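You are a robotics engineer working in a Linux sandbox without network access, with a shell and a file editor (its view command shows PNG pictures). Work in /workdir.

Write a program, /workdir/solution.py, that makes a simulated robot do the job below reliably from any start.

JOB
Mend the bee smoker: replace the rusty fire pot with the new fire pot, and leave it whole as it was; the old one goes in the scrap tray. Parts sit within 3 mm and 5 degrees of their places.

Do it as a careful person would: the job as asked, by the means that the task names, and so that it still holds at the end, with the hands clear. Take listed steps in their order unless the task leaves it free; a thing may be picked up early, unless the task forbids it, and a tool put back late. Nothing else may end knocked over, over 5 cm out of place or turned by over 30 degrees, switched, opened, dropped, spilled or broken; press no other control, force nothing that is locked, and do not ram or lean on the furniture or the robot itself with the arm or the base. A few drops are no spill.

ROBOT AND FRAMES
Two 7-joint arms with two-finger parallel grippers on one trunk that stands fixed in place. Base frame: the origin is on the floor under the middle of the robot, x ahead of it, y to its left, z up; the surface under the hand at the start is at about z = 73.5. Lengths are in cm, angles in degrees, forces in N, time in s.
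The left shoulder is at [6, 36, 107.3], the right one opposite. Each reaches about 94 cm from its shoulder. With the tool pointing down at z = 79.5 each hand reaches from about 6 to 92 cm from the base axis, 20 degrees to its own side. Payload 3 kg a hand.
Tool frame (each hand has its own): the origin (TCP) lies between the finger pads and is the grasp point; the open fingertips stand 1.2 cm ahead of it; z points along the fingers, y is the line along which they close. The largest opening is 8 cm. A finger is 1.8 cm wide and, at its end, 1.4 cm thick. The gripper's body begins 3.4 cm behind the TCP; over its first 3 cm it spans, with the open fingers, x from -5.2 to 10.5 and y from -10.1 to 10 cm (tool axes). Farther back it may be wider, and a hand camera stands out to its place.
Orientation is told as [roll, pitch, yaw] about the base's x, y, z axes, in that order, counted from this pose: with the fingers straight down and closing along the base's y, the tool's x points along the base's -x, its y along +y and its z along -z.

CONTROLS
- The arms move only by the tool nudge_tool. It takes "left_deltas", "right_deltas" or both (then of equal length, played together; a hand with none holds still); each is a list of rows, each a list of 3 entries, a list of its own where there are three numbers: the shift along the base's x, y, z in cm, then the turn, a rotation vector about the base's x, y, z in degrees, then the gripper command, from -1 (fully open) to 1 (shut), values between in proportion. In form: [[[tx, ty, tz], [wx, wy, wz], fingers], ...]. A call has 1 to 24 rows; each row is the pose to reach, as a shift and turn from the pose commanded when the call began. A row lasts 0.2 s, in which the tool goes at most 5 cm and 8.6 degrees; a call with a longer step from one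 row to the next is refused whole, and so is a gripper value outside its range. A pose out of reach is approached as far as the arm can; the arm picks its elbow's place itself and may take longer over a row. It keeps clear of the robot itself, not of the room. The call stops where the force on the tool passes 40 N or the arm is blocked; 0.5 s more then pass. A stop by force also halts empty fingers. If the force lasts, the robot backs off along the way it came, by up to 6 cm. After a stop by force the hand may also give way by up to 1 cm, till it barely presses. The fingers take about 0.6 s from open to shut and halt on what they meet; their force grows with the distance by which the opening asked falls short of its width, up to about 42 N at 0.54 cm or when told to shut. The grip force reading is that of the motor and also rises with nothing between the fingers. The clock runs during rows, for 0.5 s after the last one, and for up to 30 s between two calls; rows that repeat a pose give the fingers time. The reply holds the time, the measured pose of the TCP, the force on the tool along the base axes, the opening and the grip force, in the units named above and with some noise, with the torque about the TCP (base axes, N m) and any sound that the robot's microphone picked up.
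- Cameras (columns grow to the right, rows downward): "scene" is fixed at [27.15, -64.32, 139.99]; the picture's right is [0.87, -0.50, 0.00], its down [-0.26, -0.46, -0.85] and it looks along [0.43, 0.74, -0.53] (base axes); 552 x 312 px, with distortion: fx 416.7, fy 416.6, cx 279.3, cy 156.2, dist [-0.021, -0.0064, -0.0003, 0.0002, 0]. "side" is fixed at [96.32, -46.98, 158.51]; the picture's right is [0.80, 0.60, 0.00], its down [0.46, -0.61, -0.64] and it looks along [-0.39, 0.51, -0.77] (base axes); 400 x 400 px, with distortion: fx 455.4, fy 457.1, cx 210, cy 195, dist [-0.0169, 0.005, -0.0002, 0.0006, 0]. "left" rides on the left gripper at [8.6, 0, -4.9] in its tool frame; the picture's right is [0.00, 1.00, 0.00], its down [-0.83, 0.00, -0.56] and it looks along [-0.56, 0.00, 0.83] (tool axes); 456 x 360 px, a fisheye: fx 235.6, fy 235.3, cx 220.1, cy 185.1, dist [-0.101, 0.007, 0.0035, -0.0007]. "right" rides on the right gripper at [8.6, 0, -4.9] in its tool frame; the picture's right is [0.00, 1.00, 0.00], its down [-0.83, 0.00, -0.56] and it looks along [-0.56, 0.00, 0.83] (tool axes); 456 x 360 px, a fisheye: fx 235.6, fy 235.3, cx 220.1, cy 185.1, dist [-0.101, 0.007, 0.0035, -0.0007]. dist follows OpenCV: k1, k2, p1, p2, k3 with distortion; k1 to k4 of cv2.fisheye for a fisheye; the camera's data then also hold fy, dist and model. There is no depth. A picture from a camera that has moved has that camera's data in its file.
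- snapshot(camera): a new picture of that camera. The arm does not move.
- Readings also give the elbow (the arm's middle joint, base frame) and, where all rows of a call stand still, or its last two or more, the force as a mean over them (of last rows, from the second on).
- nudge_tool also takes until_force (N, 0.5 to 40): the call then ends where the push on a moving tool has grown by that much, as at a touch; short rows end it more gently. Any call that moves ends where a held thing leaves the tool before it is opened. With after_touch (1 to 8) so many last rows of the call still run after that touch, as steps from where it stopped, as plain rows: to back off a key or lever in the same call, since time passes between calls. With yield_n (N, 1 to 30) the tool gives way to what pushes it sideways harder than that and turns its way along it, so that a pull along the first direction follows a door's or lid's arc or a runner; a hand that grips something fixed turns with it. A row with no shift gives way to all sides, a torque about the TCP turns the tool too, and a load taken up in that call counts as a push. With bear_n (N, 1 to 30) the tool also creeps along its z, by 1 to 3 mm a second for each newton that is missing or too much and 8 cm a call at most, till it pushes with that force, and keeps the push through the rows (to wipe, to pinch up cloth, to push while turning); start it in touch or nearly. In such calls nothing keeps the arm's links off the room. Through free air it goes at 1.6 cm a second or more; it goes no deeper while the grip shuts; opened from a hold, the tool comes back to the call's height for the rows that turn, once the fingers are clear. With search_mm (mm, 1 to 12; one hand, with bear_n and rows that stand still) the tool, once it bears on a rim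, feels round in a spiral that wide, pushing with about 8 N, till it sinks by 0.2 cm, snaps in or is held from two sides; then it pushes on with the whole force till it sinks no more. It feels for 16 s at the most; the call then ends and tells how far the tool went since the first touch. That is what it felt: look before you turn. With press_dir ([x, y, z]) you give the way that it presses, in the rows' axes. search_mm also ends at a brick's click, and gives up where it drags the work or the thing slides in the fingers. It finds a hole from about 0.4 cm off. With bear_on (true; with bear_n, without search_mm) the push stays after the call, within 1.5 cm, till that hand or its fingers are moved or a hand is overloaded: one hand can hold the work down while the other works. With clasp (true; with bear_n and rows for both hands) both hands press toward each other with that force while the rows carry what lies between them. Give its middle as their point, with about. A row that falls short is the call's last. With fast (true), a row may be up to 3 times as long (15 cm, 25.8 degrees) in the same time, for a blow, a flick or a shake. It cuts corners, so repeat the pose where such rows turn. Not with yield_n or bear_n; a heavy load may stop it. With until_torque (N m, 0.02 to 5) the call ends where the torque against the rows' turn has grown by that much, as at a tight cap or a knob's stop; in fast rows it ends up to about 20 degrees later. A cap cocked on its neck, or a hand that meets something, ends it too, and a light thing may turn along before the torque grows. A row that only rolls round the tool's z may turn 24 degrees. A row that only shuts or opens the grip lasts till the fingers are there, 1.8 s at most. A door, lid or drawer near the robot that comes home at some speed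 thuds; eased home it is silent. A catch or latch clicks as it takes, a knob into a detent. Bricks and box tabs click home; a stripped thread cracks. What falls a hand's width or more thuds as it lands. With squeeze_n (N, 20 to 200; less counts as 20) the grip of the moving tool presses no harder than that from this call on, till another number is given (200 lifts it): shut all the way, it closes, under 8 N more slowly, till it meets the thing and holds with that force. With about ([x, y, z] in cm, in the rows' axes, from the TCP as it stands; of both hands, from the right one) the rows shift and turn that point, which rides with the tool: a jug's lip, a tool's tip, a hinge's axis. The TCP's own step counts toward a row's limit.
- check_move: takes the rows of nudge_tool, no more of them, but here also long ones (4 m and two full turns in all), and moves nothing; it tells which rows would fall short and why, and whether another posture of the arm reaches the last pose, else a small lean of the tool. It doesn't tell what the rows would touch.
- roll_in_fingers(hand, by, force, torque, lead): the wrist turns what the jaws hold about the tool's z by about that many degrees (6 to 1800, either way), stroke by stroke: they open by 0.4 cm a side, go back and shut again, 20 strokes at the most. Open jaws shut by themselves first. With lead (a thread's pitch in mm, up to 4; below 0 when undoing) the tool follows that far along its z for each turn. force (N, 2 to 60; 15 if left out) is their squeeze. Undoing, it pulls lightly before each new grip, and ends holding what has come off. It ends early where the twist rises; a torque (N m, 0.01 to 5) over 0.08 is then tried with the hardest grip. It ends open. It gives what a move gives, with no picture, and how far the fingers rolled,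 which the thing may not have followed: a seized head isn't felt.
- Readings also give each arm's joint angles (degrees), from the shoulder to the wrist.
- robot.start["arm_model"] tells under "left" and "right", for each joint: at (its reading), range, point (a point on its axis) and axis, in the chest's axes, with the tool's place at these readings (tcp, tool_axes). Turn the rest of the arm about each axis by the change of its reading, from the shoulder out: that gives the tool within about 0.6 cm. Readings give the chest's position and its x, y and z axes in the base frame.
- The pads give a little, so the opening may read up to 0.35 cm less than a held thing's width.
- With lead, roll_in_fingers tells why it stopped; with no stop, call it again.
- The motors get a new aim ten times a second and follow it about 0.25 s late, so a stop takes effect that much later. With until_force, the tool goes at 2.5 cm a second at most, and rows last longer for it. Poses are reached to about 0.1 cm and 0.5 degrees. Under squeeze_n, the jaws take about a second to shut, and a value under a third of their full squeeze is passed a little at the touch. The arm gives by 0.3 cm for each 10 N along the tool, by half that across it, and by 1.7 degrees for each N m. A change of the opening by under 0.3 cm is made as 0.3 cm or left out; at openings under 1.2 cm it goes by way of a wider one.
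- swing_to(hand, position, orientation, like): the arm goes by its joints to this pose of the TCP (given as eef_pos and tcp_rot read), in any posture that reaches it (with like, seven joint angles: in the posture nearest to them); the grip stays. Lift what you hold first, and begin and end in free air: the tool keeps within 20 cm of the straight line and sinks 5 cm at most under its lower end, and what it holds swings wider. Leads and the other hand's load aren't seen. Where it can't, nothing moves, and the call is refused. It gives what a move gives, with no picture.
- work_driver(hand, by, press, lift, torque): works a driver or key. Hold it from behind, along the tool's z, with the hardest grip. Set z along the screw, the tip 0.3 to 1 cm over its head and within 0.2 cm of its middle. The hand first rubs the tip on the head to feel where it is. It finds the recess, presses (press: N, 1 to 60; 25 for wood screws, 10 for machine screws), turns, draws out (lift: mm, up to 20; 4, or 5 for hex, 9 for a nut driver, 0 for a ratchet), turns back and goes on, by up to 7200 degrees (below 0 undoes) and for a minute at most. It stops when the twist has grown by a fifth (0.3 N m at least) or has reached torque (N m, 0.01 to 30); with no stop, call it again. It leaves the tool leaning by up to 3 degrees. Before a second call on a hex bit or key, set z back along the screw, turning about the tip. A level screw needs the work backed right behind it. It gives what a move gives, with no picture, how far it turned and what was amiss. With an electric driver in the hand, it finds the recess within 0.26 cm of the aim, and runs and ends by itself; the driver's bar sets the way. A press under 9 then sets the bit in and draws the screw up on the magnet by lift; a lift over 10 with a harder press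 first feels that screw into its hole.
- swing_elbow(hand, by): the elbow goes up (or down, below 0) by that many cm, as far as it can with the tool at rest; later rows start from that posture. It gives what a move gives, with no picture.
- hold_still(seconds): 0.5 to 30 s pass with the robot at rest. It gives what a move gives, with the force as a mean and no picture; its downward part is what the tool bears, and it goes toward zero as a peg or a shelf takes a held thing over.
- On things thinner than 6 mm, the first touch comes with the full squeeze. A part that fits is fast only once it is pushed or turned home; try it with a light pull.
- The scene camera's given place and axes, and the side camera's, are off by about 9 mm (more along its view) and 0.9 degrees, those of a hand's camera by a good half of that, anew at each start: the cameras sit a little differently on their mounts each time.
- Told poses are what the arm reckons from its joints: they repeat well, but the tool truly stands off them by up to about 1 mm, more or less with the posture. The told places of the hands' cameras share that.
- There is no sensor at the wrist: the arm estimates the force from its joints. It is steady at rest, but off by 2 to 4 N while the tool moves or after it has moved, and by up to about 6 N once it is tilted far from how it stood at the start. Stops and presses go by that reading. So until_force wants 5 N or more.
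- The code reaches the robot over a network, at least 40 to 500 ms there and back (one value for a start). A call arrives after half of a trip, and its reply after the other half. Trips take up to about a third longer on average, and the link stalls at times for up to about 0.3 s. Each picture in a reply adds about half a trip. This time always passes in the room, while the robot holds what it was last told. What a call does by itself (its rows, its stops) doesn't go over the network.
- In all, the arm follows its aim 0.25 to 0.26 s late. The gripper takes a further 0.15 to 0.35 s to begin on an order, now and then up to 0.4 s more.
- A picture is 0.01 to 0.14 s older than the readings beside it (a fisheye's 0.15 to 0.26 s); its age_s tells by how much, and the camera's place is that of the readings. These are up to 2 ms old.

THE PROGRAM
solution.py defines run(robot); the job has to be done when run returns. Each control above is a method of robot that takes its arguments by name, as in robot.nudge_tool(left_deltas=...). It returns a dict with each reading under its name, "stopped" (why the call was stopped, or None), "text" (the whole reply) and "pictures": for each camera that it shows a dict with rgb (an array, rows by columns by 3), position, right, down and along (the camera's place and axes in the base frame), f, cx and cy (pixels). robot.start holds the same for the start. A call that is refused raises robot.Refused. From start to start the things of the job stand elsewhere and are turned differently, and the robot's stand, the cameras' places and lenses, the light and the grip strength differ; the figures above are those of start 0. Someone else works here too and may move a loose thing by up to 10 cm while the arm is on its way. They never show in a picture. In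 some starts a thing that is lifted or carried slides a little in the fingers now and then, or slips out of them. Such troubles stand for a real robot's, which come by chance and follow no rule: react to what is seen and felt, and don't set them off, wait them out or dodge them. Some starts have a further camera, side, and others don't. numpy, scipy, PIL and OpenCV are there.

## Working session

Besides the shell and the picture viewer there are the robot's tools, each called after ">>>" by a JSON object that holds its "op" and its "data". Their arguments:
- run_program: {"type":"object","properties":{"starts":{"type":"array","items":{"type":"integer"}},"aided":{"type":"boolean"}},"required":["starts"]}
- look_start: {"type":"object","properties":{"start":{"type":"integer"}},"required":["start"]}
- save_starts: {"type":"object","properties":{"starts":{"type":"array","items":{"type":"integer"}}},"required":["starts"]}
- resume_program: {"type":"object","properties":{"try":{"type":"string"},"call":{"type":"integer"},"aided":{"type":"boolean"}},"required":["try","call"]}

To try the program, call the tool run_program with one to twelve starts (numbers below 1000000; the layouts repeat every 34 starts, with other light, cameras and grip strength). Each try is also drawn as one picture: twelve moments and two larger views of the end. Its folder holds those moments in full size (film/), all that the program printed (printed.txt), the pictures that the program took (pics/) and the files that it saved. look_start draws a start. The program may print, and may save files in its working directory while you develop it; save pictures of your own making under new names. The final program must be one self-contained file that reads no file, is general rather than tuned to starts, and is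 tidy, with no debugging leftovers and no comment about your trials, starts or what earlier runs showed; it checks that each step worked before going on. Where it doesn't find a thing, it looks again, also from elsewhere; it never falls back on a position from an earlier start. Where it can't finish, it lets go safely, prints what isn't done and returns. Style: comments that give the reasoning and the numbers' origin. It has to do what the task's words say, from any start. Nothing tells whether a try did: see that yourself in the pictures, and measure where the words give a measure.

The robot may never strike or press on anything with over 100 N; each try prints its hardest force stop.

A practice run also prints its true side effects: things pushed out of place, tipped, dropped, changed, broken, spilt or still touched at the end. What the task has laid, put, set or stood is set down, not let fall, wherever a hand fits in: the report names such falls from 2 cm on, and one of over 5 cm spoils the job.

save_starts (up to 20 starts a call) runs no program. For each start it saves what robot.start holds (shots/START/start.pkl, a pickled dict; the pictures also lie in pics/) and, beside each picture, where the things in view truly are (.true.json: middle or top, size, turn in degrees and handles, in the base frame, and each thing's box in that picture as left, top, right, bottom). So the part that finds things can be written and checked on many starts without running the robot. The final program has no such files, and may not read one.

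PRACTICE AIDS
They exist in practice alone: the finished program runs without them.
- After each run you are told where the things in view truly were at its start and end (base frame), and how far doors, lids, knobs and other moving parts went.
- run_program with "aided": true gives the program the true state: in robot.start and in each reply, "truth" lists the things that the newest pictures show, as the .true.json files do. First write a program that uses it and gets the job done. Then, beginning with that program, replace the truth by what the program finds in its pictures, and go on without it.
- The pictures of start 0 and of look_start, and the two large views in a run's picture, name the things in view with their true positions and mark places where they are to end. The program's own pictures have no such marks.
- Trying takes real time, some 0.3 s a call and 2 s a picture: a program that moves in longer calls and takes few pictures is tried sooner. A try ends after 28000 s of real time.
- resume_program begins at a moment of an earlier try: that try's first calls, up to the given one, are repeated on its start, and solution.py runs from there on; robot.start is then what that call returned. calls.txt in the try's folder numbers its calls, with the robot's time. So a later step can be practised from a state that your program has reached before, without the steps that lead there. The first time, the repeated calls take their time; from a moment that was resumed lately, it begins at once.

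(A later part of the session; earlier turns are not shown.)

```bash
cd /workdir && cat src/45_eyes.py src/50_job.py
```

```text
# ---------------------------------------------------------------- knowing where the things are

BENCH_MIDDLE = np.array([68.0, 0.0, BENCH])   # the middle of what both arms reach

# How well a pose fits some views: the share of the outline's points in sight that lie on an edge, how far the
# colours agree (-1 to 1), and both in one number. True poses have a merit of about 1, false ones mostly under 0.7.
Fit = namedtuple("Fit", "merit share colour seen local doubt")


class Scene:
    """The things of the job, with their poses kept up to date from pictures."""

    def __init__(self):
        self.smoker, self.nozzle, self.tray, self.leaflet = make_smoker(), make_nozzle(), make_tray(), make_leaflet()
        self.old_pot, self.new_pot = make_pot("rusty fire pot", True), make_pot("new fire pot", False)
        self.things = [self.smoker, self.leaflet, self.tray, self.nozzle, self.old_pot, self.new_pot]
        self.nozzle.put(NOWHERE @ lift(NOZZLE_SEAT), self.smoker, fast=True)
        self.old_pot.put(NOWHERE @ lift(CAN_FLOOR), self.smoker, flat=True)
        self.not_bench = None

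    def map_bench(self, views):
        """Notes the places that are not bench: beyond its edges, or under things that the job has no use for."""
        xs, ys = np.arange(20, 122, 2), np.arange(-84, 85, 2)
        grid = box(xs, ys, [BENCH])
        votes = sum(view.shows(grid, self.things) * (
            colour_likeness(sample(view.shade, view.pixels(grid)[None])[0], "bench") - 0.25) for view in views)
        covered = ndimage.binary_fill_holes(self.footprints().query(grid[:, :2])[0].reshape(len(xs), -1) < 3)
        bench = ndimage.median_filter((votes.reshape(len(xs), -1) > 0) | covered, 5, mode="constant")
        self.not_bench = cKDTree(grid[~bench.ravel(), :2])

    def footprints(self, without=None):
        return cKDTree(np.concatenate([apply(t.pose, t.skin)[:, :2] for t in self.things if t is not without]))

    def in_can(self, thing):
        spot = place_of(inverse(self.smoker.pose) @ thing.pose)
        return norm(spot[:2]) < 2 and abs(spot[2]) < 2 and tilt_of(thing.pose) < 10

    def in_tray(self, thing):
        """Whether all of it is within the tray's walls and it reaches down to the floor."""
        skin = apply(inverse(self.tray.pose) @ thing.pose, thing.skin)
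        return (np.abs(skin[:, :2]).max(0) < (9.6, 6.6)).all() and abs(skin[:, 2].min() - TRAY_FLOOR) < 1

    def lay(self, thing, pose, flat=False):
        """Notes a loose thing's pose. If that is about upright and about on a floor, it stands flat there."""
        thing.put(pose, flat=flat)
        in_can, in_tray = thing.grasps and self.in_can(thing), thing.grasps and self.in_tray(thing)
        floor = BENCH + (CAN_FLOOR if in_can else TRAY_FLOOR if in_tray else 0)
        if tilt_of(pose) < 10 and pose[2, 3] < floor + 1.5:
            thing.put(shift([*place_of(pose)[:2], floor]) @ spin(bearing(pose[:3, 0])),
                      self.smoker if in_can else None, flat=True)

    def fit(self, views, likeness, thing, start, doubt, reach):
        thing.local = start
        seen, found = align(views, {thing: doubt}, self.things, reach)[thing]
        colour = likeness(thing.pose[None])[0]
        return Fit(found / (seen + 20) + colour / 2, found / max(seen, 1), colour, seen, thing.local, doubt)

    def guesses(self, thing, near, within, standing):
        """The poses in which the thing may have come to rest round a place, as sets with their doubts."""
        def poses(*turns, **options):
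            return resting(thing, turns_of(*turns), near, within, **options)
        all_round = np.arange(0, 360, 30)
        if thing in (self.old_pot, self.new_pot):
            yield poses([0], spacing=1.2), SLID
            if not standing:
                yield poses(np.arange(0, 360, 20), [90]), SLID
                yield poses(np.arange(0, 360, 20), [90], height=1), LOOSE       # it may lean on the tray
        else:
            yield poses(np.arange(-40, 41, 10) if thing is self.leaflet else all_round), SLID
            if thing is self.nozzle and not standing:
                yield poses(all_round, [111.5], [-95.7, 95.7]), SLID            # on its seam, knob and spout
                yield poses(all_round, [90], [-138.5, 138.5]), SLID             # on its skirt and spout
                yield poses(all_round, [100], np.arange(-120, 121, 60)), LOOSE
                yield resting(thing, turns_of(all_round, [0, 25], all_round), place_of(self.smoker.pose), 6,
                              CAN_RIM), LOOSE                                   # fallen back on the can

    def overlaps(self, thing, poses):
        """Whether a part would have its middle within 2 cm of another thing; all three are thicker than that."""
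        middles = apply(poses, thing.middle[None])[:, 0]
        others = [t for t in self.things if thing.grasps and t is not thing and not t.lost]
        return np.any([np.zeros(len(poses))] + [solid.over_planes(apply(inverse(t.pose), middles)).max(-1) < 2
                                                for t in others for solid in t.solids], 0)

    def locate(self, views, thing, near=BENCH_MIDDLE, within=99, standing=False):
        """Hunts for a loose thing. Gives the best fit, and leaves the thing there."""
        likeness, others = Likeness(views, thing, self.things), self.footprints(thing)
        pots = (self.old_pot, self.new_pot)
        starts = [(pose, doubt) for poses, doubt in self.guesses(thing, near, within, standing) if len(poses)
                  for pose in hunt(lambda p, step=1: likeness(p, step) - self.overlaps(thing, p), thing, poses, doubt)]
        if thing in pots:
            flip = lift(POT_HEIGHT) @ spin(180, axis=1)                         # its two ends look much alike
            starts += [(pose @ flip, doubt) for pose, doubt in starts if tilt_of(pose) > 45]
            if not any(pot.holder is self.smoker for pot in pots if pot is not thing):
                starts.append((self.smoker.pose @ lift(CAN_FLOOR), SLID))

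        def attempt(pose, doubt):
            self.lay(thing, pose)
            thing.put(thing.pose)
            fit = self.fit(views, likeness, thing, thing.local, doubt, 1.2)
            # A thing rests flat unless another one props it up, and even then the simpler story wins a tie.
            propped = others.query(apply(thing.pose, thing.skin)[:, :2])[0].min() < 1
            return fit._replace(merit=fit.merit - (doubt is LOOSE) * (0.05 if propped else 0.25))
        best = max((attempt(*start) for start in starts), key=lambda fit: fit.merit)
        if thing is self.nozzle and best.colour > 0.2 and best.share < 0.8:
            # Turned about the line to its spout, the cone has much the same colours; only edges tell the knob.
            twins = lift(2) @ turn(np.arange(20, 360, 40)[:, None] * unit(SPOUT - 2 * UP)) @ lift(-2)
            best = max([best] + [attempt(pose, LOOSE) for pose in best.local @ twins], key=lambda fit: fit.merit)
        self.lay(thing, best.local, best.doubt is SLID)
        return best

    def measure(self, views, thing):
        """Measures a thing where it was: first as if untouched, then as if shifted. Says whether it is there."""
        likeness, start = Likeness(views, thing, self.things), thing.local
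        doubt = np.array(GRIPPED if thing.held else SLID if thing.flat else LOOSE)
        best = self.fit(views, likeness, thing, start, doubt / 10, 0.25)
        if best.seen < 30:                              # too little of it shows to tell either way
            return True
        swings = np.arange(-90, 91, 12) if thing.held and best.merit < 0.65 else []
        for pose in [start] + [spin(angle, axis=1) @ start for angle in swings]:
            fit = self.fit(views, likeness, thing, pose, doubt, 1.2)
            best = fit if fit.merit > best.merit + 0.03 else best
        thing.local = best.local
        if best.share < 0.7 and best.merit < 0.8 and not thing.held:
            kept = thing.pose, thing.holder, thing.fast, thing.flat
            fit = self.locate(views, thing, thing.centre, 7, thing.standing)
            if fit.merit > best.merit + 0.12:
                best = fit
            else:
                thing.put(*kept)
        return best.merit > 0.55 or best.share > 0.6

    def gone(self, views, thing):
        """Whether the views show that a thing is no longer where it was."""
        start = thing.local
        fit = self.fit(views, Likeness(views, thing, self.things), thing, start, np.array(SLID) / 10, 0.25)
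        thing.local = start
        return fit.seen > 30 and fit.share < 0.35 and fit.colour < -0.1
# ---------------------------------------------------------------- getting about and looking

class Scout(Scene):
    """Moves the hands through free air, and finds the things with their cameras."""

    def __init__(self, robot):
        super().__init__()
        self.robot = robot
        self.arms = [Arm(robot, side, self.listen) for side in ("left", "right")]
        self.last_seen = {}

    def listen(self, reply):
        """Takes in the readings of each reply, and notices when a hand has lost what it held."""
        for arm in self.arms:
            arm.read(reply)
        for arm in self.arms:
            thing = self.load_of(arm)
            told = f"{arm.side} hand): the held thing left" in reply["text"]
            if thing and (told or arm.opening < arm.grasp.width / 2):
                self.lose(thing)
                raise Trouble(f"the {thing.name} slipped out of the fingers")

    def lose(self, thing):
        self.last_seen[thing], thing.placed = thing.centre, False
        thing.put(NOWHERE)

    def other(self, arm):
        return self.arms[arm is self.arms[0]]

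    def load_of(self, arm):
        return next((t for t in self.things if t.holder is arm), None)

    def room(self, arm=None, near=(), without=()):
        things = [t for t in self.things if t not in without and (arm is None or t.holder is not arm)]
        return Room(things, None if arm is None else self.other(arm), near)

    def travel(self, arm, goal):
        path = find_way(arm, goal, self.room(arm), self.load_of(arm))
        if path is None:
            raise Trouble(f"no clear way for the {arm.side} hand")
        reply = arm.trace(path, 0.9 if self.load_of(arm) is None else 0.5)
        if reply["stopped"] or gap_between(arm.pose, goal)[0] > 1.5:
            raise Trouble(f"the {arm.side} hand was stopped on its way")

    def point_camera(self, arm, places, cost, target):
        """Brings the camera, upright and facing the target, to the best of these places. False if none will do."""
        along = unit(target - places)
        right = unit(np.cross(UP, along))
        cameras = shift(places)
        cameras[:, :3, :3] = np.stack([right, np.cross(along, right), along], -1)
        stations = cameras @ inverse(arm.mount)
        cost = cost + 3 * rate(arm, stations[None], self.room(arm), FULL_OPENING)[0]
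        for best in np.argsort(cost)[:4]:
            if np.isfinite(cost[best]) and find_way(arm, stations[best], self.room(arm)) is not None:
                arm.fingers = -1
                if gap_between(arm.pose, stations[best])[0] > 3:
                    self.travel(arm, stations[best])
                return True
        return False

    def view_from(self, arm, target, side=0, distance=32, slope=55):
        """Brings the camera about that far from the target, so many degrees round from the arm's own side."""
        d_side, d_distance, d_slope = combinations([-40, -20, 0, 20, 40], [0, 6, 12], [-12, 0, 12, 22])
        angle = bearing(arm.chain.shoulder - target) + arm.chain.inward * side + d_side
        offset = (spin(angle) @ spin(-slope - d_slope, axis=1))[:, :3, 0] * (distance + d_distance)[:, None]
        return self.point_camera(arm, target + offset, (d_side / 40) ** 2 + (d_distance / 12) ** 2 + (d_slope / 20) ** 2,
                                 target)

    def stand_by(self, arm, work=BENCH_MIDDLE):
        """Draws an empty hand back to its own side, well away from the work, with the bench in sight."""
        x, y, z = combinations([38, 46], [46, 54, 62], [110, 116])
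        places = np.stack([x, -arm.chain.inward * y, z], -1)
        cost, target = 2 * want(np.abs(places[:, 1] - work[1]), 50) + (y + z) / 100, (work + BENCH_MIDDLE) / 2 + 8 * UP
        if not self.point_camera(arm, places, cost, target):
            arm.unwind()
            if not self.point_camera(arm, places, cost, target):
                raise Trouble(f"no free place for the {arm.side} hand")

    def shoot(self, arm):
        return View(self.robot.snapshot(camera=arm.side)["pictures"][arm.side], arm, self.arms)

    def look(self, *wanted):
        """Measures these things anew and checks that the others are still there. Says whether one has shifted."""
        views = [self.shoot(arm) for arm in self.arms]
        before = [t.pose for t in wanted]
        for thing in [*wanted, *[t for t in self.things if t not in wanted and not t.held]]:
            if thing.lost or thing.fast:
                continue
            if not self.measure(views, thing) if thing in wanted else self.gone(views, thing):
                if not thing.held:
                    self.lose(thing)
                raise Trouble(f"the {thing.name} is not where it was")
        return any(max(np.array(gap_between(a, t.pose)) / (1.5, 12)) > 1 for a, t in zip(before, wanted))

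    def views_round(self, target, attempt=0):
        """Pictures of a place from two sides: by the nearer empty hand first, and otherwise at each further attempt."""
        free = [arm for arm in self.arms if not self.load_of(arm)]
        arm = sorted(free, key=lambda a: norm(a.chain.shoulder - target))[attempt % len(free)]
        if self.other(arm) in free:
            self.stand_by(self.other(arm), target)
        return [self.shoot(arm) for side in (-50, 40) if self.view_from(arm, target, side, 34, 55 - 8 * (attempt // 2))]

    def find(self, thing):
        """Searches the bench for a thing. A guess counts only once two pictures from nearby bear it out;
        less proof will do for a thing that turns out to be just where it was."""
        views, tried = [self.shoot(arm) for arm in self.arms], []
        last = self.last_seen.get(thing, BENCH_MIDDLE)
        spots = [last, *(BENCH_MIDDLE + box((-12, 16), (-26, 26), [0]))]
        while spots:
            likely = self.locate(views, thing).merit > 0.7 and sum(norm(thing.centre - s) < 8 for s in tried) < 3
            if not likely:
                thing.put(NOWHERE)
            spot = thing.centre if likely else spots.pop(0)
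            new = self.views_round(np.array([*spot[:2], min(spot[2], BENCH + 12)]),
                                   sum(norm(spot - s) < 8 for s in tried))
            if new and self.locate(new, thing, spot, 20).merit + 0.15 * (norm(thing.centre - last) < 0.7) > 0.8:
                return
            views, tried = views[-4:] + new, tried + [spot]
            thing.put(NOWHERE)
        if thing is not self.leaflet:                   # that is only in the way, and the job can do without it
            raise Hopeless(f"the {thing.name} is nowhere on the bench")
        self.things.remove(thing)

    def survey(self):
        """Finds everything, and with it how the two cameras sit on their mounts."""
        views = [View(self.robot.start["pictures"][arm.side], arm, self.arms) for arm in self.arms]
        for arm in self.arms:
            self.stand_by(arm)
            views.append(self.shoot(arm))
        spots = list(BENCH_MIDDLE + box([0], (-20, 20, 0), [12]))
        while self.locate(views, self.smoker).colour < 0.25:        # the cameras are too far off yet to go by edges
            self.smoker.put(NOWHERE)
            if not spots:
                raise Hopeless("the smoker is nowhere on the bench")
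            views = views[-2:] + self.views_round(spots.pop())
        # Three very different views of the smoker by each hand tell its pose apart from the cameras' errors.
        for arm in self.arms:
            self.stand_by(self.other(arm), self.smoker.centre)
            for station in ((-45, 30, 55), (35, 28, 70), (0, 30, 40)):
                if self.view_from(arm, place_of(self.smoker.pose) + 14 * UP, *station):
                    views.append(self.shoot(arm))
        doubts = {self.smoker: SLID, **{arm: MOUNTED for arm in self.arms}}
        align(views, doubts, self.things, 1.5)
        for thing in (self.leaflet, self.tray, self.new_pot):
            if self.locate(views, thing, standing=True).merit > 0.75:
                doubts[thing] = SLID
            else:
                thing.put(NOWHERE)
        align(views, doubts, self.things, 0.4)
        self.map_bench(views)


# ---------------------------------------------------------------- choosing grasps and places

def rocking(angle):
    """The nozzle tipped toward its spout, about that side of its lower edge, in the smoker's frame."""
    hinge = shift([-3.6, 0, NOZZLE_SEAT])
    return hinge @ spin(-np.asarray(angle, float), axis=1) @ inverse(hinge) @ lift(NOZZLE_SEAT)


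def grasp_cost(arm, poses):
    """An upright tool with the camera high up and the last joint near its middle sees and holds best."""
    return (((180 - tilt_of(poses)) / 60) ** 2 + want((poses @ arm.mount)[..., 2, 3] - poses[..., 2, 3] + 3, 6)
            + ((arm.chain.to_polar(poses)[..., 5] - 45 * arm.chain.inward) / 300) ** 2)


class Planner(Scout):
    def surroundings(self, thing, pose):
        """The things next to a thing in this pose, and how far it has to go straight up to be clear of them."""
        own = apply(pose, thing.skin)
        outline, beside, top = cKDTree(own[:, :2]), [], BENCH + 1
        for other in self.things:
            skin = apply(other.pose, other.skin)
            gap = outline.query(skin[:, :2], distance_upper_bound=7)[0]
            if other is not thing and not other.lost and gap.min() < 7:
                beside.append(other)
                top = skin[gap < (7 if other is self.tray else 1.5), 2].max(initial=top)
        return beside, max(top + 1.2 - own[:, 2].min(), 1.5)

    def free_spots(self, thing):
        """A few roomy places on the bare bench, with a short and open way to them. They lie well in from its edge,
        as what falls can tumble 30 cm, and in reach of both arms, unless the nozzle's own hand can put it back."""
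        spots = box(np.arange(42, 88, 3), np.arange(-48, 49, 3), [BENCH])
        taken, here = self.footprints(thing), thing.centre[:2]
        gap, edge = taken.query(spots[:, :2])[0], self.not_bench.query(spots[:, :2])[0]
        on_the_way = taken.query(np.linspace(here, spots[:, :2], 6)[3:])[0].min(0)
        arms = [thing.holder] if thing is self.nozzle and thing.held else self.arms
        reach = np.max([norm((spots - arm.chain.shoulder)[:, :2]) for arm in arms], 0)
        cost = (3 * want(gap, 18) + 3 * want(edge, 34) + want(on_the_way, 6) / 2 + np.maximum(reach - 75, 0) / 20
                + (norm(spots[:, :2] - here) + norm(spots - place_of(self.smoker.pose))) / 80)
        cost[(gap < 7) | (edge < 8)] = np.inf
        chosen = []
        while len(chosen) < 6 and np.isfinite(cost).any():
            chosen.append(spots[np.argmin(cost)])
            cost[norm(spots - chosen[-1]) < 9] = np.inf
        if not chosen:
            raise Hopeless("there is no free place on the bench")
        return shift(np.array(chosen))

    def better_lies(self, thing):
        """Poses at the free spots from which a fallen thing could be stood up: as it lies, but turned about."""
        spots, kept = self.free_spots(thing), (thing.pose, thing.holder, thing.fast, thing.flat)
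        turned = spin(np.arange(90, 271, 45) - bearing(thing.pose[:3, 2])) @ shift(-thing.centre) @ thing.pose
        good = []
        for pose in (spots[:, None] @ lift(-apply(turned, thing.skin)[..., 2].min(-1)) @ turned).reshape(-1, 4, 4):
            thing.put(pose)
            if len(good) < 12 and self.plan_pick(thing, thing.grasps.lying, spots[:2], True)[0]:
                good.append(pose)
        thing.put(*kept)
        return np.array(good)

    def drop_costs(self, arm, thing, grasps, places, turns):
        """Weighs each of these grasps at each of the places, turned in these ways about the thing's axis.
        Gives the costs (places x grasps x turns) and the thing's poses (places x turns)."""
        goals, costs = places[:, None] @ spin(turns), []
        for rank, goal in enumerate(goals):
            beside, clear = self.surroundings(thing, goal[0])
            tools = (goal @ grasps.pose[:, None]).reshape(-1, 4, 4)
            cost = rate(arm, np.stack([lift(clear + 1) @ tools, tools]), self.room(None, beside, [thing]),
                        grasps.opening)[0]
            costs.append((cost + grasp_cost(arm, tools) + rank / 10).reshape(len(grasps.pose), -1))
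        return np.array(costs), goals

    def plan_drop(self, thing, places, free_turn):
        """The best pose at one of the places for a thing as it is held, or None."""
        arm = thing.holder
        costs, goals = self.drop_costs(arm, thing, arm.grasp._replace(pose=inverse(thing.local)[None]), places,
                                       np.arange(0, 360 if free_turn else 1, 15))
        roll = arm.chain.to_polar(goals @ inverse(thing.local))[..., 5] - arm.chain.to_polar(arm.pose)[5]
        costs = (costs[:, 0] + np.abs(roll) / 300).ravel()
        return goals.reshape(-1, 4, 4)[np.argmin(costs)] if np.isfinite(costs.min()) else None

    def plan_pick(self, thing, grasps, places, free_turn):
        """The arm and the grasp that suit both where the thing is and one of the places where it is to go."""
        beside, clear = self.surroundings(thing, thing.pose)
        room = self.room(None, [thing, *beside], [thing] if grasps.inset else [])
        tools, best = thing.pose @ grasps.pose, (np.inf, None, None)
        for arm in self.arms:
            cost = rate(arm, np.stack([lift(max(clear, HOVER)) @ tools, tools]), room, grasps.opening)[0]
            cost += grasp_cost(arm, tools) + (tools[:, 2, 1] / 0.3) ** 2        # fingers that close level
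            short = np.argsort(cost)[:min(40, np.isfinite(cost).sum())]
            if len(short):
                total = cost[short] + self.drop_costs(arm, thing, grasps._replace(pose=grasps.pose[short]), places,
                                                      np.arange(0, 360 if free_turn else 1, 30))[0].min((0, 2))
                if total.min() < best[0]:
                    best = (total.min(), arm, grasps._replace(pose=grasps.pose[short[np.argmin(total)]]))
        return best[1:]

    def plan_pull(self):
        """The arm and the grasp for the knob, and a pose (in the smoker's frame) in which the other hand holds
        the bellows down with its shut fingers, clear of the first."""
        body, knob = self.smoker.pose, self.nozzle.grasps.standing
        grasps = across(KNOB, (0, 12, 25, 40, 52, 64))
        pulls = np.stack([self.nozzle.pose @ grasps, lift(HOVER) @ self.nozzle.pose @ grasps,
                          body @ rocking(12) @ grasps])
        x, y, heading, lean, roll = combinations([7.3, 8.3], [0, -1.6, 1.6], np.arange(-120, 121, 15),
                                                 [25, 40, 55, 68], np.arange(0, 360, 45))
        presses = spin(heading) @ spin(lean, axis=1) @ spin(roll) @ TOOL_DOWN
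        presses = shift(np.stack([x, y, BELLOWS_TOP + 0.6 + 0 * x], -1)) @ presses @ lift(-0.6)
        above = np.stack([lift(1.2) @ body @ presses, lift(HOVER) @ body @ presses])
        whole = [self.smoker, self.nozzle] + [t for t in self.things if t.holder is self.smoker]
        room = self.room(None, whole)
        best = (np.inf, None, None, None)
        for puller in self.arms:
            holder = self.other(puller)
            pull_cost, pull_track = rate(puller, pulls[:2], room, knob.opening)
            rock_cost, rock_track = rate(puller, pulls[2:], self.room(None, whole, [self.nozzle]), knob.width)
            # Fingers that close along the smoker's x grip the knob so that it can't swing while it is rocked.
            pull_cost = (np.maximum(pull_cost, rock_cost) + grasp_cost(puller, pulls[0]) / 2
                         + want(np.abs(grasps[:, 0, 1]), 0.7))
            pull_balls, pull_radii = puller.chain.balls(np.concatenate([pull_track, rock_track]), knob.opening)
            press_cost, press_track = rate(holder, above, room, 0.0)
            press_cost += (x - 7.3) * 0.3 + np.abs(y) * 0.15 + (lean / 100) ** 2 + want(
                (above[0] @ holder.mount)[:, 2, 3] - above[0, :, 2, 3] + 6, 8)
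            press_balls, press_radii = holder.chain.balls(press_track[0], 0.0)
            for k in np.argsort(pull_cost):
                rest = np.flatnonzero(pull_cost[k] + press_cost < best[0])
                for use in (press_radii > 3, slice(None)):      # the big balls first, as they rule out most pairs
                    gap = gap_of_balls(pull_balls[:, k, None][:, :, use], pull_radii[use],
                                       press_balls[rest][:, use], press_radii[use]).min(0, initial=np.inf)
                    total = pull_cost[k] + press_cost[rest] + 3 * want(gap - 1.5, 4.5)
                    keep = np.argsort(np.where(gap > 2.4, total, np.inf))[:min(40, (gap > 2.4).sum())]
                    rest, total = rest[keep], total[keep]
                if len(rest) and total[0] < best[0]:
                    best = (total[0], puller, knob._replace(pose=grasps[k]), presses[rest[0]])
        return best[1:]
```

```bash
cd /workdir && cat src/60_steps.py; cat dbg.py; cat test_wall.py; cat off.py; cat k9.py; cat mkres.py
```

```text
# ---------------------------------------------------------------- the job

def heard(sound, reply):
    return any(line.startswith("heard") and sound in line for line in reply["text"].splitlines())


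class Job(Planner):
    def __init__(self, robot):
        super().__init__(robot)
        self.taken_at = None                            # the tool's pose at the last grasp
        self.tight = True                               # whether the nozzle may be snapped onto the can
        self.refits = 0

    def listen(self, reply):
        self.tight &= not heard("pop", reply)
        super().listen(reply)

    def take(self, arm, thing, grasp):
        """Hovers over the thing, looks again, comes down and grips."""
        arm.grasp, arm.fingers = grasp, 1 - 2 * grasp.opening / FULL_OPENING
        entry = grasp.pose @ lift(-grasp.inset)
        self.travel(arm, lift(HOVER) @ thing.pose @ entry)
        if self.look(*([self.smoker] if thing.holder is self.smoker else []), thing):
            raise Trouble(f"the {thing.name} has been moved")
        arm.settle(lift(2.5) @ thing.pose @ entry)
        if self.lower(arm, thing.pose @ entry, 0) > 0.5:
            raise Trouble(f"the fingers met something on the way down to the {thing.name}")
        if grasp.inset:
            arm.glide(thing.pose @ grasp.pose, 0.11)
        arm.set_fingers(0)
        if abs(arm.opening - grasp.width + 0.1) > min(grasp.width / 2, 0.4):    # the pads give by about 0.1 cm
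            raise Trouble(f"the fingers missed the {thing.name}")
        thing.put(thing.pose, arm)
        thing.local[1, 3] -= (thing.local @ grasp.pose)[1, 3]                   # the fingers centre what they take
        thing.placed, self.taken_at = False, arm.pose

    def lower(self, arm, goal, beyond=0.4):
        """Straight down till something bears, or that far past the goal. Gives the height left over the goal."""
        # The force reading jumps by several N as a motion begins, so an early stop is tested with a firmer push.
        for force in (6, 9, 13):
            reply = arm.trace([lift(-beyond) @ goal], 0.11, until_force=force)
            if not reply["stopped"] or arm.pose[2, 3] - goal[2, 3] < 0.3:
                break
        return arm.pose[2, 3] - goal[2, 3]

    def let_go(self, thing):
        arm = thing.holder
        self.lay(thing, thing.pose)
        arm.back_out(arm.grasp.opening)

    def lift_clear(self, thing):
        arm = thing.holder
        if arm.trace([lift(self.surroundings(thing, thing.pose)[1]) @ arm.pose], 0.35)["stopped"]:
            raise Trouble(f"the {thing.name} is caught")

    def pick_up(self, thing, places, free_turn, grasps=None):
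        """Takes the thing so that it can go to one of the places. Gives its pose there, or None if it can't."""
        if not thing.held:
            usual = thing.grasps.lying if thing.fallen else thing.grasps.standing
            arm, grasp = self.plan_pick(thing, grasps or usual, places, free_turn)
            if arm is None:
                return None
            lay_flat = not thing.standing
            self.stand_by(self.other(arm), thing.centre)
            self.take(arm, thing, grasp)
            self.lift_clear(thing)
            if lay_flat:                                # held by one end, it may have swung in the fingers
                self.look(thing)
        return self.plan_drop(thing, places, free_turn)

    def line_up(self, thing, goal, height, target=None):
        """Holds the thing that high over its goal, by eye. The goal goes along with the target, if there is one.
        Gives the tool's pose for the goal."""
        arm, targets = thing.holder, [] if target is None else [target]
        goal = goal if target is None else inverse(target.pose) @ goal

        def aim():
            return (goal if target is None else target.pose @ goal) @ inverse(thing.local)
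        for _ in range(4):
            shifted = self.look(thing, *targets)
            far, angle = gap_between(arm.pose, lift(height) @ aim())
            if shifted:
                self.travel(arm, lift(height) @ aim())
            arm.settle(lift(height) @ aim())
            if far < 0.4 and angle < 2.5:
                return aim()
        raise Trouble(f"the {thing.name} could not be lined up")

    def bring_over(self, thing, goal, target=None):
        """Carries the thing to just over its goal. At the smoker, the other camera comes near to help."""
        arm, height = thing.holder, self.surroundings(thing, goal)[1] + 0.6
        self.stand_by(self.other(arm), place_of(goal))
        self.travel(arm, lift(height) @ goal @ inverse(thing.local))
        if target is self.smoker:
            self.view_from(self.other(arm), place_of(target.pose) + CAN_RIM * UP, -30, 32, 32)
        return self.line_up(thing, goal, height, target)

    def set_down(self, thing, goal, target=None):
        if self.lower(thing.holder, self.bring_over(thing, goal, target)) > 1:
            raise Trouble(f"the {thing.name} met something before it stood")
        self.let_go(thing)
        self.look(*([] if target is None else [target]), thing)

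    def park(self, thing):
        """Stands the thing on a free part of the bench, from where it can be taken anew. If it lies so that this
        can't be done in one go, it is first laid better."""
        goal = self.pick_up(thing, self.free_spots(thing), True)
        lies = self.better_lies(thing) if goal is None and thing.fallen else []
        if len(lies):
            goal = self.pick_up(thing, lies, thing is not self.nozzle, thing.grasps.spare)
        if goal is None:
            if not thing.held:
                self.lose(thing)                        # it may not lie as it seems to, so it is looked for anew
            raise Trouble(f"no way to move the {thing.name}")
        self.set_down(thing, goal)
        if thing.fallen:
            self.regroup()

    # ------------------------------------------------------------ the steps

    def take_nozzle_off(self):
        """The nozzle sits tighter than the smoker weighs. So one hand holds the bellows down, and the other
        rocks the nozzle off by its knob, which takes less force than a straight pull."""
        puller, grasp, press = self.plan_pull()
        if puller is None:
            raise Trouble("the two hands can't both reach the smoker")
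        holder = self.other(puller)
        self.stand_by(puller, self.smoker.centre)
        holder.fingers = 1
        self.travel(holder, lift(HOVER) @ self.smoker.pose @ press)
        if self.look(self.smoker):
            raise Trouble("the smoker has been moved")
        holder.settle(lift(1.5) @ self.smoker.pose @ press)
        if not holder.glide(lift(-1.2) @ self.smoker.pose @ press, 0.06, until_force=5)["stopped"]:
            raise Trouble("the fingers did not meet the bellows")
        self.take(puller, self.nozzle, grasp)
        body, held = self.smoker.pose, inverse(self.nozzle.local)
        start = puller.pose @ inverse(body @ rocking(0) @ held)
        puller.trace([start @ lift(a / 30) @ body @ rocking(a) @ held for a in range(2, 13, 2)], 0.12)
        puller.trace([lift(1) @ puller.pose, lift(2.4) @ self.taken_at], 0.12)
        self.look(self.nozzle, self.smoker)             # a smoker that had come along would not be on the bench
        self.tight = False
        self.lift_clear(self.nozzle)
        holder.glide(lift(2) @ holder.pose)

    def scrap_old_pot(self):
        places = self.tray.pose @ shift(box((0, -3, 3), [0], [TRAY_FLOOR]))
        goal = self.pick_up(self.old_pot, places, True)
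        if goal is None and not self.old_pot.held and self.in_tray(self.old_pot):
            self.old_pot.placed = True                  # it has fallen in where no fingers get at it
        elif goal is None:
            self.park(self.old_pot)
        else:
            self.set_down(self.old_pot, goal, self.tray)
            self.old_pot.placed = self.in_tray(self.old_pot)

    def fit_new_pot(self):
        pot = self.new_pot
        goal = None if pot.fallen else self.pick_up(pot, (self.smoker.pose @ lift(CAN_FLOOR))[None], True)
        if goal is None:
            return self.park(pot)
        self.set_down(pot, goal, self.smoker)
        # The can leaves 5 mm of play and the task allows 3. Beyond two more tries the measure itself is in doubt.
        pot.placed = pot.holder is self.smoker and (norm(place_of(pot.local)[:2]) < 0.25 or self.refits >= 2)
        self.refits += not pot.placed

    def put_nozzle_on(self):
        nozzle, smoker = self.nozzle, self.smoker
        goal = self.pick_up(nozzle, (smoker.pose @ lift(NOZZLE_SEAT))[None], False)
        if goal is None:
            return self.park(nozzle)
        arm = nozzle.holder
        if self.lower(arm, lift(1.8) @ self.bring_over(nozzle, goal, smoker), 0) > 0.4:
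            raise Trouble("the nozzle did not go over the fire pot")
        home = self.line_up(nozzle, smoker.pose @ lift(NOZZLE_SEAT), 1.8, smoker)
        self.tight = True
        # Push fits take 5 to 45 N. The push goes on for a quarter second after its stop, so the faster it is, the
        # further it passes the force asked: by about 5 N at the first pace and 15 N at the last. It aims beyond
        # the seat, since the arm gives by 0.3 cm for each 10 N.
        for force, pace, beyond in ((22, 0.04, 1.5), (36, 0.04, 2.1), (38, 0.07, 2.2)):
            snapped = heard("snap", arm.trace([lift(-beyond) @ home], pace, until_force=force))
            if snapped:
                break
        if arm.pose[2, 3] < home[2, 3]:
            arm.glide(home, 0.2)                        # ease off, so that nothing springs when the fingers open
        self.let_go(nozzle)
        self.look(smoker, nozzle)
        error = inverse(smoker.pose @ lift(NOZZLE_SEAT)) @ nozzle.pose
        far, angle = gap_between(np.eye(4), error)
        nozzle.placed = far < 0.35 and angle < 5 and (snapped or error[2, 3] < 0.12)
        if nozzle.placed:
            nozzle.put(nozzle.pose, smoker, fast=True)

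    def next_step(self):
        """What is to be done next, going by where the things are; None when all is done."""
        nozzle, mended = self.nozzle, self.old_pot.placed and self.new_pot.placed
        if nozzle.placed and mended:
            return None
        if self.tight and not nozzle.held and gap_between(nozzle.pose, self.smoker.pose @ lift(NOZZLE_SEAT))[0] < 1:
            return self.take_nozzle_off
        if not (mended if nozzle.held else nozzle.standing and not self.in_tray(nozzle)):
            return lambda: self.park(nozzle)
        if not self.old_pot.placed:
            return self.scrap_old_pot
        return self.put_nozzle_on if mended else self.fit_new_pot

    def regroup(self):
        """Gets the hands clear. What lies on its side may have rolled, so it has to be found anew."""
        for arm in sorted(self.arms, key=lambda a: self.load_of(a) is None):
            thing = self.load_of(arm)
            if thing and gap_between(arm.pose, self.taken_at)[0] < 2.8:
                self.lower(arm, self.taken_at, 0)       # it has not come free, so it goes back
                self.let_go(thing)
            elif thing:
                self.lift_clear(thing)
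            elif arm.pose[2, 3] < BENCH + 27:           # among the things, whose tops reach 24 cm
                arm.back_out(min(arm.opening + 1.6, FULL_OPENING) if arm.opening > 0.15 else 0)
        for arm in self.arms:
            if not self.load_of(arm):
                self.stand_by(arm)
        for thing in self.things:
            if thing.fallen and not thing.held:
                self.lose(thing)

    def work(self):
        self.survey()
        shaken = False
        for _ in range(30):                             # the job has five steps; the rest is for mishaps
            try:
                if shaken:
                    self.regroup()
                for thing in list(self.things):
                    if thing.lost:
                        self.find(thing)
                if shaken:                              # only now, since a thing not yet found may hide others
                    self.look(*self.things)
                    shaken = False
                step = self.next_step()
                if step is None:
                    for arm in self.arms:
                        self.stand_by(arm)
                    self.look(self.smoker, self.tray, self.old_pot)
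                    self.old_pot.placed = self.in_tray(self.old_pot)
                    if self.old_pot.placed:
                        return
                else:
                    step()
            except (Trouble, self.robot.Refused) as trouble:
                print("Trouble:", trouble)
                shaken = True
        raise Hopeless("too many mishaps")

    def give_up(self):
        """Sets down what is held, straight below if need be, and draws the hands back."""
        for arm in self.arms:
            thing = self.load_of(arm)
            with suppress(Trouble, Hopeless, self.robot.Refused):
                if thing:
                    self.park(thing)
            with suppress(Trouble, self.robot.Refused):
                if thing and thing.held:
                    self.lower(arm, lift(BENCH - apply(thing.pose, thing.skin)[:, 2].min()) @ arm.pose)
                    self.let_go(thing)
        with suppress(Trouble, self.robot.Refused):
            self.regroup()


def run(robot):
    job = Job(robot)
    try:
        job.work()
        print("Done: the rusty fire pot is in the scrap tray, the new one is in the can, and the nozzle is back on.")
    except (Trouble, Hopeless, robot.Refused) as trouble:
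        job.give_up()
        left = [text for thing, text in ((job.old_pot, "rusty fire pot into the scrap tray"),
                                         (job.new_pot, "new fire pot into the can"),
                                         (job.nozzle, "nozzle back on")) if not thing.placed]
        print(f"Stopped: {trouble}. Not done: {', '.join(left) or 'the last check'}.")


# ---------------------------------------------------------------- development only
import pickle,time,traceback
NAMES={'smoker':'bee smoker','nozzle':'smoker nozzle','rusty fire pot':'rusty fire pot','new fire pot':'new fire pot','scrap tray':'scrap tray','leaflet':'smoker leaflet'}
MID={'smoker':[3.59,0,6.4],'nozzle':[-0.51,0,6],'rusty fire pot':[0,0,7.25],'new fire pot':[0,0,7.25],'scrap tray':[0,0,1.5]}
LOG=[]; TR={}; ST={'n':0,'t':0,'tag':'start','job':None,'tr':[]}
import builtins
LF=open('log.txt','w')
def print(*a):
    builtins.print(*a,file=LF,flush=True)
    if str(a[0]).startswith(('Stopped','END')): builtins.print(*a)
    if str(a[0]).startswith('Trouble'): ST['tr'].append(str(a[1]).replace('the ','').replace(' out of fingers','').replace('fire ',''))
np.set_printoptions(suppress=True,precision=2,linewidth=200)
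class Spy:
    def __init__(s,r): s.r=r; s.start=r.start; s.Refused=r.Refused
    def __getattr__(s,k):
        def f(**kw):
            o=getattr(s.r,k)(**kw); ST['n']+=1; ST['t']=o.get('clock',ST['t'])
            h=[l for l in o['text'].split('\n') if 'heard' in l]
            if h or (o['stopped'] and ('until_force' not in kw or 'as much as' not in o['stopped'])): print('      call',ST['n'],'t',ST['t'],(o['stopped'] or '')[:90],h)
            if ST.get('verbose') and 'until_force' in kw: print('      uf',o['text'][:900].replace('\n',' | '))
            if kw.get('until_force',0)>20:
                side='left' if 'left_deltas' in kw else 'right'; print('      push',kw['until_force'],'z',o[side+'_eef_pos'][2],o[side+'_force'],bool(o['stopped']))
            note(o); return o
        return f
def note(o):
    j=ST['job']
    if not o.get('pictures'): return
    tr={t['name']:t for t in o.get('truth') or []}; TR.update({k:(v,ST['n']) for k,v in tr.items()})
    for c,p in o['pictures'].items():
        if c in('left','right'):
            LOG.append(dict(tag=ST['tag'],n=ST['n'],cam=c,pic=p,truth=tr,arms={a.side:dict(pose=a.pose,joints=a.joints,opening=a.opening,mount=a.mount) for a in j.arms},
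               things={t.name:(t.pose,t.holder.side if t.held else None) for t in j.things},
               state={t.name:(t.local,t.holder and (t.holder.side if t.held else t.holder.name),t.fast,t.flat,t.placed) for t in j.things}))
def compare(things,tag,always=False):
    for t in things:
        d,n=TR.get(NAMES[t.name],(None,0))
        if d is None or t.name not in MID or t.lost or (ST['n']-n>2 and not always): continue
        e=np.array(d['centre'])-apply(t.pose,np.array([MID[t.name]]))[0]
        yw=0 if 'pot' in t.name or d['tilt']>30 else wrap(d['yaw']-bearing(t.pose[:3,0]))
        if 'tray' in t.name: yw=wrap(2*yw)/2
        if norm(e)>0.25 or abs(yw)>2 or abs(d['tilt']-tilt_of(t.pose))>1.8: print('      OFF',tag,'view',len(LOG)-1,t.name,'held' if t.held else '',e.round(2),'yaw',round(yw,1),'tilt',d['tilt'],'believed',round(tilt_of(t.pose),1))
def wrapm(cls,name,pre=None,post=None):
    f=getattr(cls,name)
    def g(s,*a,**k):
        if pre: pre(s,*a,**k)
        r=f(s,*a,**k)
        if post: post(s,r,*a,**k)
        return r
    setattr(cls,name,g)
def head(name):
    def pre(s,*a,**k):
        ST['tag']=name; print(f"{name} {a[0].name if a else ''} [call {ST['n']} t {ST['t']:.0f} view {len(LOG)}]")
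        if name!='survey':
            pickle.dump(dict(n=ST['n'],mounts={x.side:x.mount for x in s.arms},fingers={x.side:x.fingers for x in s.arms},not_bench=s.not_bench,taken_at=s.taken_at,tight=s.tight,last_seen={t.name:v for t,v in s.last_seen.items()},
               state={t.name:(t.local,t.holder and (t.holder.side if t.held else t.holder.name),t.fast,t.flat,t.placed) for t in s.things}),open(f"state_{ST['n']}.pkl",'wb'))
    return pre
for n in('survey','take_nozzle_off','scrap_old_pot','fit_new_pot','put_nozzle_on','park','regroup','find'): wrapm(Job,n,head(n))
wrapm(Job,'survey',post=lambda s,r:(compare([s.smoker,s.tray,s.new_pot],'survey',True),print('   lost:',[t.name for t in s.things if t.lost]) if any(t.lost for t in s.things) else 0))
wrapm(Job,'look',post=lambda s,r,*a:compare(a,'look'))
wrapm(Job,'find',post=lambda s,r,t,*a:(print('   found',t.name,t.centre,'tilt',round(tilt_of(t.pose))),compare([t],'find')))
wrapm(Job,'locate',post=lambda s,r,v,t,*a,**k:print(f'      locate {t.name} {r.merit:.2f} share {r.share:.2f} col {r.colour:.2f} n {r.seen:.0f}',t.centre.round(1),round(tilt_of(t.pose))) if ST['tag']=='find' or r.merit<0.8 else 0)
wrapm(Job,'plan_pick',post=lambda s,r,t,*a:print('   pick',t.name,r[0] and r[0].side,r[0] and (round(180-tilt_of(r[1].pose)),r[1].width)) if not ST.get('quiet') else 0)
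wrapm(Job,'better_lies',pre=lambda s,t:ST.update(quiet=1),post=lambda s,r,t:(ST.update(quiet=0),print('   lies',len(r))))
wrapm(Arm,'set_fingers',post=lambda s,r,o:print('   shut',s.opening) if o==0 and s.opening<2 else 0)
wrapm(Arm,'unwind',pre=lambda s:print('   UNWIND',s.side))
wrapm(Job,'lower',post=lambda s,r,*a:print('   lower',round(r,2)) if abs(r)>0.25 else 0)
wrapm(Job,'fit_new_pot',post=lambda s,r:print('   pot off',place_of(s.new_pot.local)[:2],s.new_pot.placed))
wrapm(Job,'put_nozzle_on',post=lambda s,r:print('   nozzle off',place_of(inverse(s.smoker.pose@lift(NOZZLE_SEAT))@s.nozzle.pose),rotvec_between(s.smoker.pose,s.nozzle.pose),s.nozzle.placed))
_init=Job.__init__
def init(s,robot):
    _init(s,robot); ST['job']=s; note(robot.start)
Job.__init__=init
_run=run
def run(robot):
    t0=time.process_time()
    try: _run(Spy(robot))
    finally:
        v=''
        if all(k in TR for k in('bee smoker','smoker nozzle')):
            s,n=TR['bee smoker'][0],TR['smoker nozzle'][0]
            B=shift(s['centre'])@spin(s['yaw'])@shift(-np.array(MID['smoker']))
            v=f"nozzle {(apply(inverse(B),np.array([n['centre']]))[0]-MID['nozzle']-NOZZLE_SEAT*UP).round(2)} yaw {wrap(n['yaw']-s['yaw'])} tilt {n['tilt']}"
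        print('END',v,'cpu',round(time.process_time()-t0),ST['tr'][:6])
        pickle.dump((robot.start['arm_model'],LOG),open('views.pkl','wb'))


# lays the nozzle over by hand once, and refuses the first knob grasp, to practise the wall pinch
_sd=Job.set_down; _pp=Job.plan_pick
def sd(s,thing,goal,target=None):
    if thing is s.nozzle and not ST.get('dropped'):
        ST['dropped']=1; arm=thing.holder
        s.bring_over(thing,goal,target); arm.glide(lift(2.5)@arm.pose)
        opts=[arm.pose@spin(a,axis=1) for a in(55,-55)]
        arm.glide(max(opts,key=lambda p:tilt_of(p)),0.4)
        c=thing.centre; s.lose(thing); arm.set_fingers(5); arm.glide(lift(8)@arm.pose); ST['refuse']=1
        raise Trouble('test drop')
    return _sd(s,thing,goal,target)
def pp(s,thing,grasps,*a):
    if ST.get('refuse') and not ST.get('quiet') and grasps is thing.grasps.lying: ST['refuse']=0; return None,None
    return _pp(s,thing,grasps,*a)
Job.set_down=sd; Job.plan_pick=pp
# offline harness
import subprocess,time,sys
subprocess.run(['./build.sh','/tmp/base.py']); exec(compile(open('/tmp/base.py').read(),'/tmp/base.py','exec'))
from data import *
from PIL import Image
from mont import mont
np.set_printoptions(suppress=True,linewidth=200,precision=2)
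START=pickle.load(open('shots/0/start.pkl','rb'))
class R0: start=START
def make_things():
    return {t.name:t for t in [make_smoker(),make_nozzle(),make_pot('rusty fire pot',True),make_pot('new fire pot',False),make_tray(),make_leaflet()]}
def make_arms(M,L):
    R0.start=dict(START,arm_model=M)
    arms={s:Arm(R0,s,None) for s in('left','right')}
    for s,a in arms.items(): a.mount=L[0]['arms'][s].get('mount0',L[0]['arms'][s]['mount'])
    return arms
def set_arms(arms,l):
    for s,a in arms.items():
        d=l['arms'][s]; a.pose,a.joints,a.opening=d['pose'],d['joints'],d['opening']
def view_of(arms,l):
    set_arms(arms,l); v=View(l['pic'],arms[l['cam']],list(arms.values())); v.l=l; return v
def true_pose(name,d):
    if name=='leaflet': return shift(d['centre'])@spin(d['yaw']+90)@shift([-9.65,0,-13.3])
    P=shift(d['centre'])@spin(d['yaw'])@shift(-np.array(MID[name]))
    return P
def first_truth(L,tags=('start','standby','calib')):
    tr={}
    for l in L:
        if l['tag'] in tags:
            for k,v in l['truth'].items(): tr.setdefault(k,v)
    return tr
def overlay(v,things,sc=2,crop=None,size=None,label=''):
    im=cv2.resize(v.l['pic']['rgb'],None,fx=sc,fy=sc,interpolation=cv2.INTER_CUBIC)
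    for t in things:
        f=v.edges(t,things,0.2)
        if f is None: continue
        p,n,s,pl,st=f; tot=(st*np.exp(-.5*(pl/np.hypot(.06,1.2/s)[:,None])**2)).sum(-1)
        for (u,w),g in zip((v.pixels(p)+.5)*sc-.5,tot):
            cv2.circle(im,(int(u*8),int(w*8)),8,(0,255,0) if g>0.2 else (0,80,255),-1,cv2.LINE_AA,3)
    if crop is not None:
        c,half=crop; u,w=(v.pixels(np.array([c]))[0]*sc).astype(int); h=int(half*235*sc/norm(c-place_of(v.pose)))
        im=cv2.warpAffine(im,np.array([[size/2/h,0,size/2-u*size/2/h],[0,size/2/h,size/2-w*size/2/h]]),(size,size),flags=cv2.INTER_CUBIC)
    im=im[::-1,::-1].copy()
    cv2.putText(im,f"{label} {v.l['i']} {v.l['tag']} {v.l['cam']}",(5,15),0,0.5,(255,0,0),1)
    return im
def save(ims,cols,f='v/a.png'): Image.fromarray(mont(ims,cols)).save(f)
def scene_at(M,L,i):
    """Scene with the believed state at view i"""
    S=Scene(); arms=make_arms(M,L); l=L[i]
    for s,a in arms.items(): a.mount=l['arms'][s]['mount']
    set_arms(arms,l)
    by={t.name:t for t in S.things}
    for t in S.things:
        loc,h,t.fast,t.flat,t.placed=l['state'][t.name]
        t.local=loc; t.holder=None if not h else arms[h] if h in arms else by[h]
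    return S,arms
exec(open('off.py').read())
def job_at(r,n):
    """Job with the state saved at call n"""
    M,L=load(r); st=pickle.load(open(f'runs/{r}/state_{n}.pkl','rb'))
    R0.start=dict(START,arm_model=M); J=Job(R0); arms={a.side:a for a in J.arms}
    l=[l for l in L if l['n']<=n][-1]; set_arms(arms,l)
    for s,a in arms.items(): a.mount=st['mounts'][s]
    by={t.name:t for t in J.things}
    for t in J.things:
        loc,h,t.fast,t.flat,t.placed=st['state'][t.name]
        t.local=loc; t.holder=None if not h else arms[h] if h in arms else by[h]
    J.not_bench=st['not_bench']
    return J,arms,L
def goto(arm,goal):
    arm.joints=arm.chain.follow(arm.joints,sweep(arm.chain,arm.pose,goal,20))[0][-1]; arm.pose=goal
if __name__=='__main__':
  import re
  for r in runs('022'):
    n=int(re.search(r'park nozzle \[call (\d+)',open(f'runs/{r}/log.txt').read()).group(1))
    J,arms,L=job_at(r,n); nz=J.nozzle
    if not nz.held: continue
    arm=nz.holder; o=J.other(arm)
    J.map_bench([view_of(arms,L[i]) for i in range(10)]); set_arms(arms,L[15])
    o.joints,o.pose=L[17]['arms'][o.side]['joints'],L[17]['arms'][o.side]['pose']
    goto(arm,lift(J.surroundings(nz,nz.pose)[1])@arm.pose)
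    t=time.time(); sp=J.free_spots(nz); goal=J.plan_drop(nz,sp,True)
    h=J.surroundings(nz,goal)[1]+0.6
    P=find_way(arm,lift(h)@goal@inverse(nz.local),J.room(arm),nz)
    Q=place_of(P@nz.local)
    print(r,arm.side,'smoker',J.smoker.pose[:2,3].round(),'goal',goal[:2,3],'rank',np.argmin(norm(place_of(sp)-place_of(goal))),'edge',round(J.not_bench.query(goal[:2,3])[0]),'gap',round(J.footprints(nz).query(goal[:2,3])[0]),'vias',(Q[[0,11,31,43]]-BENCH*UP).round().tolist(),round(time.time()-t,1))
"""mkres.py run call statecall 'code' : builds a solution.py that goes on from a saved state"""
import sys,pickle,base64,subprocess,numpy as np
r,n=sys.argv[1],int(sys.argv[2]); code=sys.argv[3] if len(sys.argv)>3 else ''
M,L=pickle.load(open(f'runs/{r}/views.pkl','rb')); st=pickle.load(open(f'runs/{r}/state_{n}.pkl','rb'))
from scipy.spatial.transform import Rotation
start=dict(arm_model=M,pictures={l['cam']:{k:v for k,v in l['pic'].items() if k!='rgb'} for l in L[:2]})
for s,a in L[0]['arms'].items():
    start.update({s+'_eef_pos':a['pose'][:3,3].tolist(),s+'_tcp_rot':[0,0,0],s+'_joint angles':a['joints'].tolist(),s+'_width':8,s+'_force':[0,0,0]})
blob=base64.b64encode(pickle.dumps((start,st))).decode()
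open('/tmp/res.py','w').write(f'''

import base64
START,STATE=pickle.loads(base64.b64decode("{blob}"))
def survey(s):
    s.listen(s.robot.hold_still(seconds=0.5))
    arms={{a.side:a for a in s.arms}}; by={{t.name:t for t in s.things}}; st=STATE
    for k,a in arms.items(): a.mount=st['mounts'][k]; a.fingers=st['fingers'][k]
    for t in s.things:
        loc,h,t.fast,t.flat,t.placed=st['state'][t.name]; t.local=loc; t.holder=None if not h else arms[h] if h in arms else by[h]
        if t.held: t.holder.grasp=t.grasps.standing
    s.not_bench,s.taken_at,s.tight=st['not_bench'],st['taken_at'],st['tight']; s.last_seen={{by[k]:v for k,v in st['last_seen'].items()}}
    ST['dropped']=1; {code}
Job.survey=survey
_si=Spy.__init__
def si(s,r):
    _si(s,r); s.start=dict(r.start,**START); ST['n']={n}
Spy.__init__=si
Job.__init__=lambda s,robot:(_init(s,robot),ST.update(job=s))[0]
''')
subprocess.run(['./build.sh','solution.py','dbg.py','test_wall.py','/tmp/res.py'])
```

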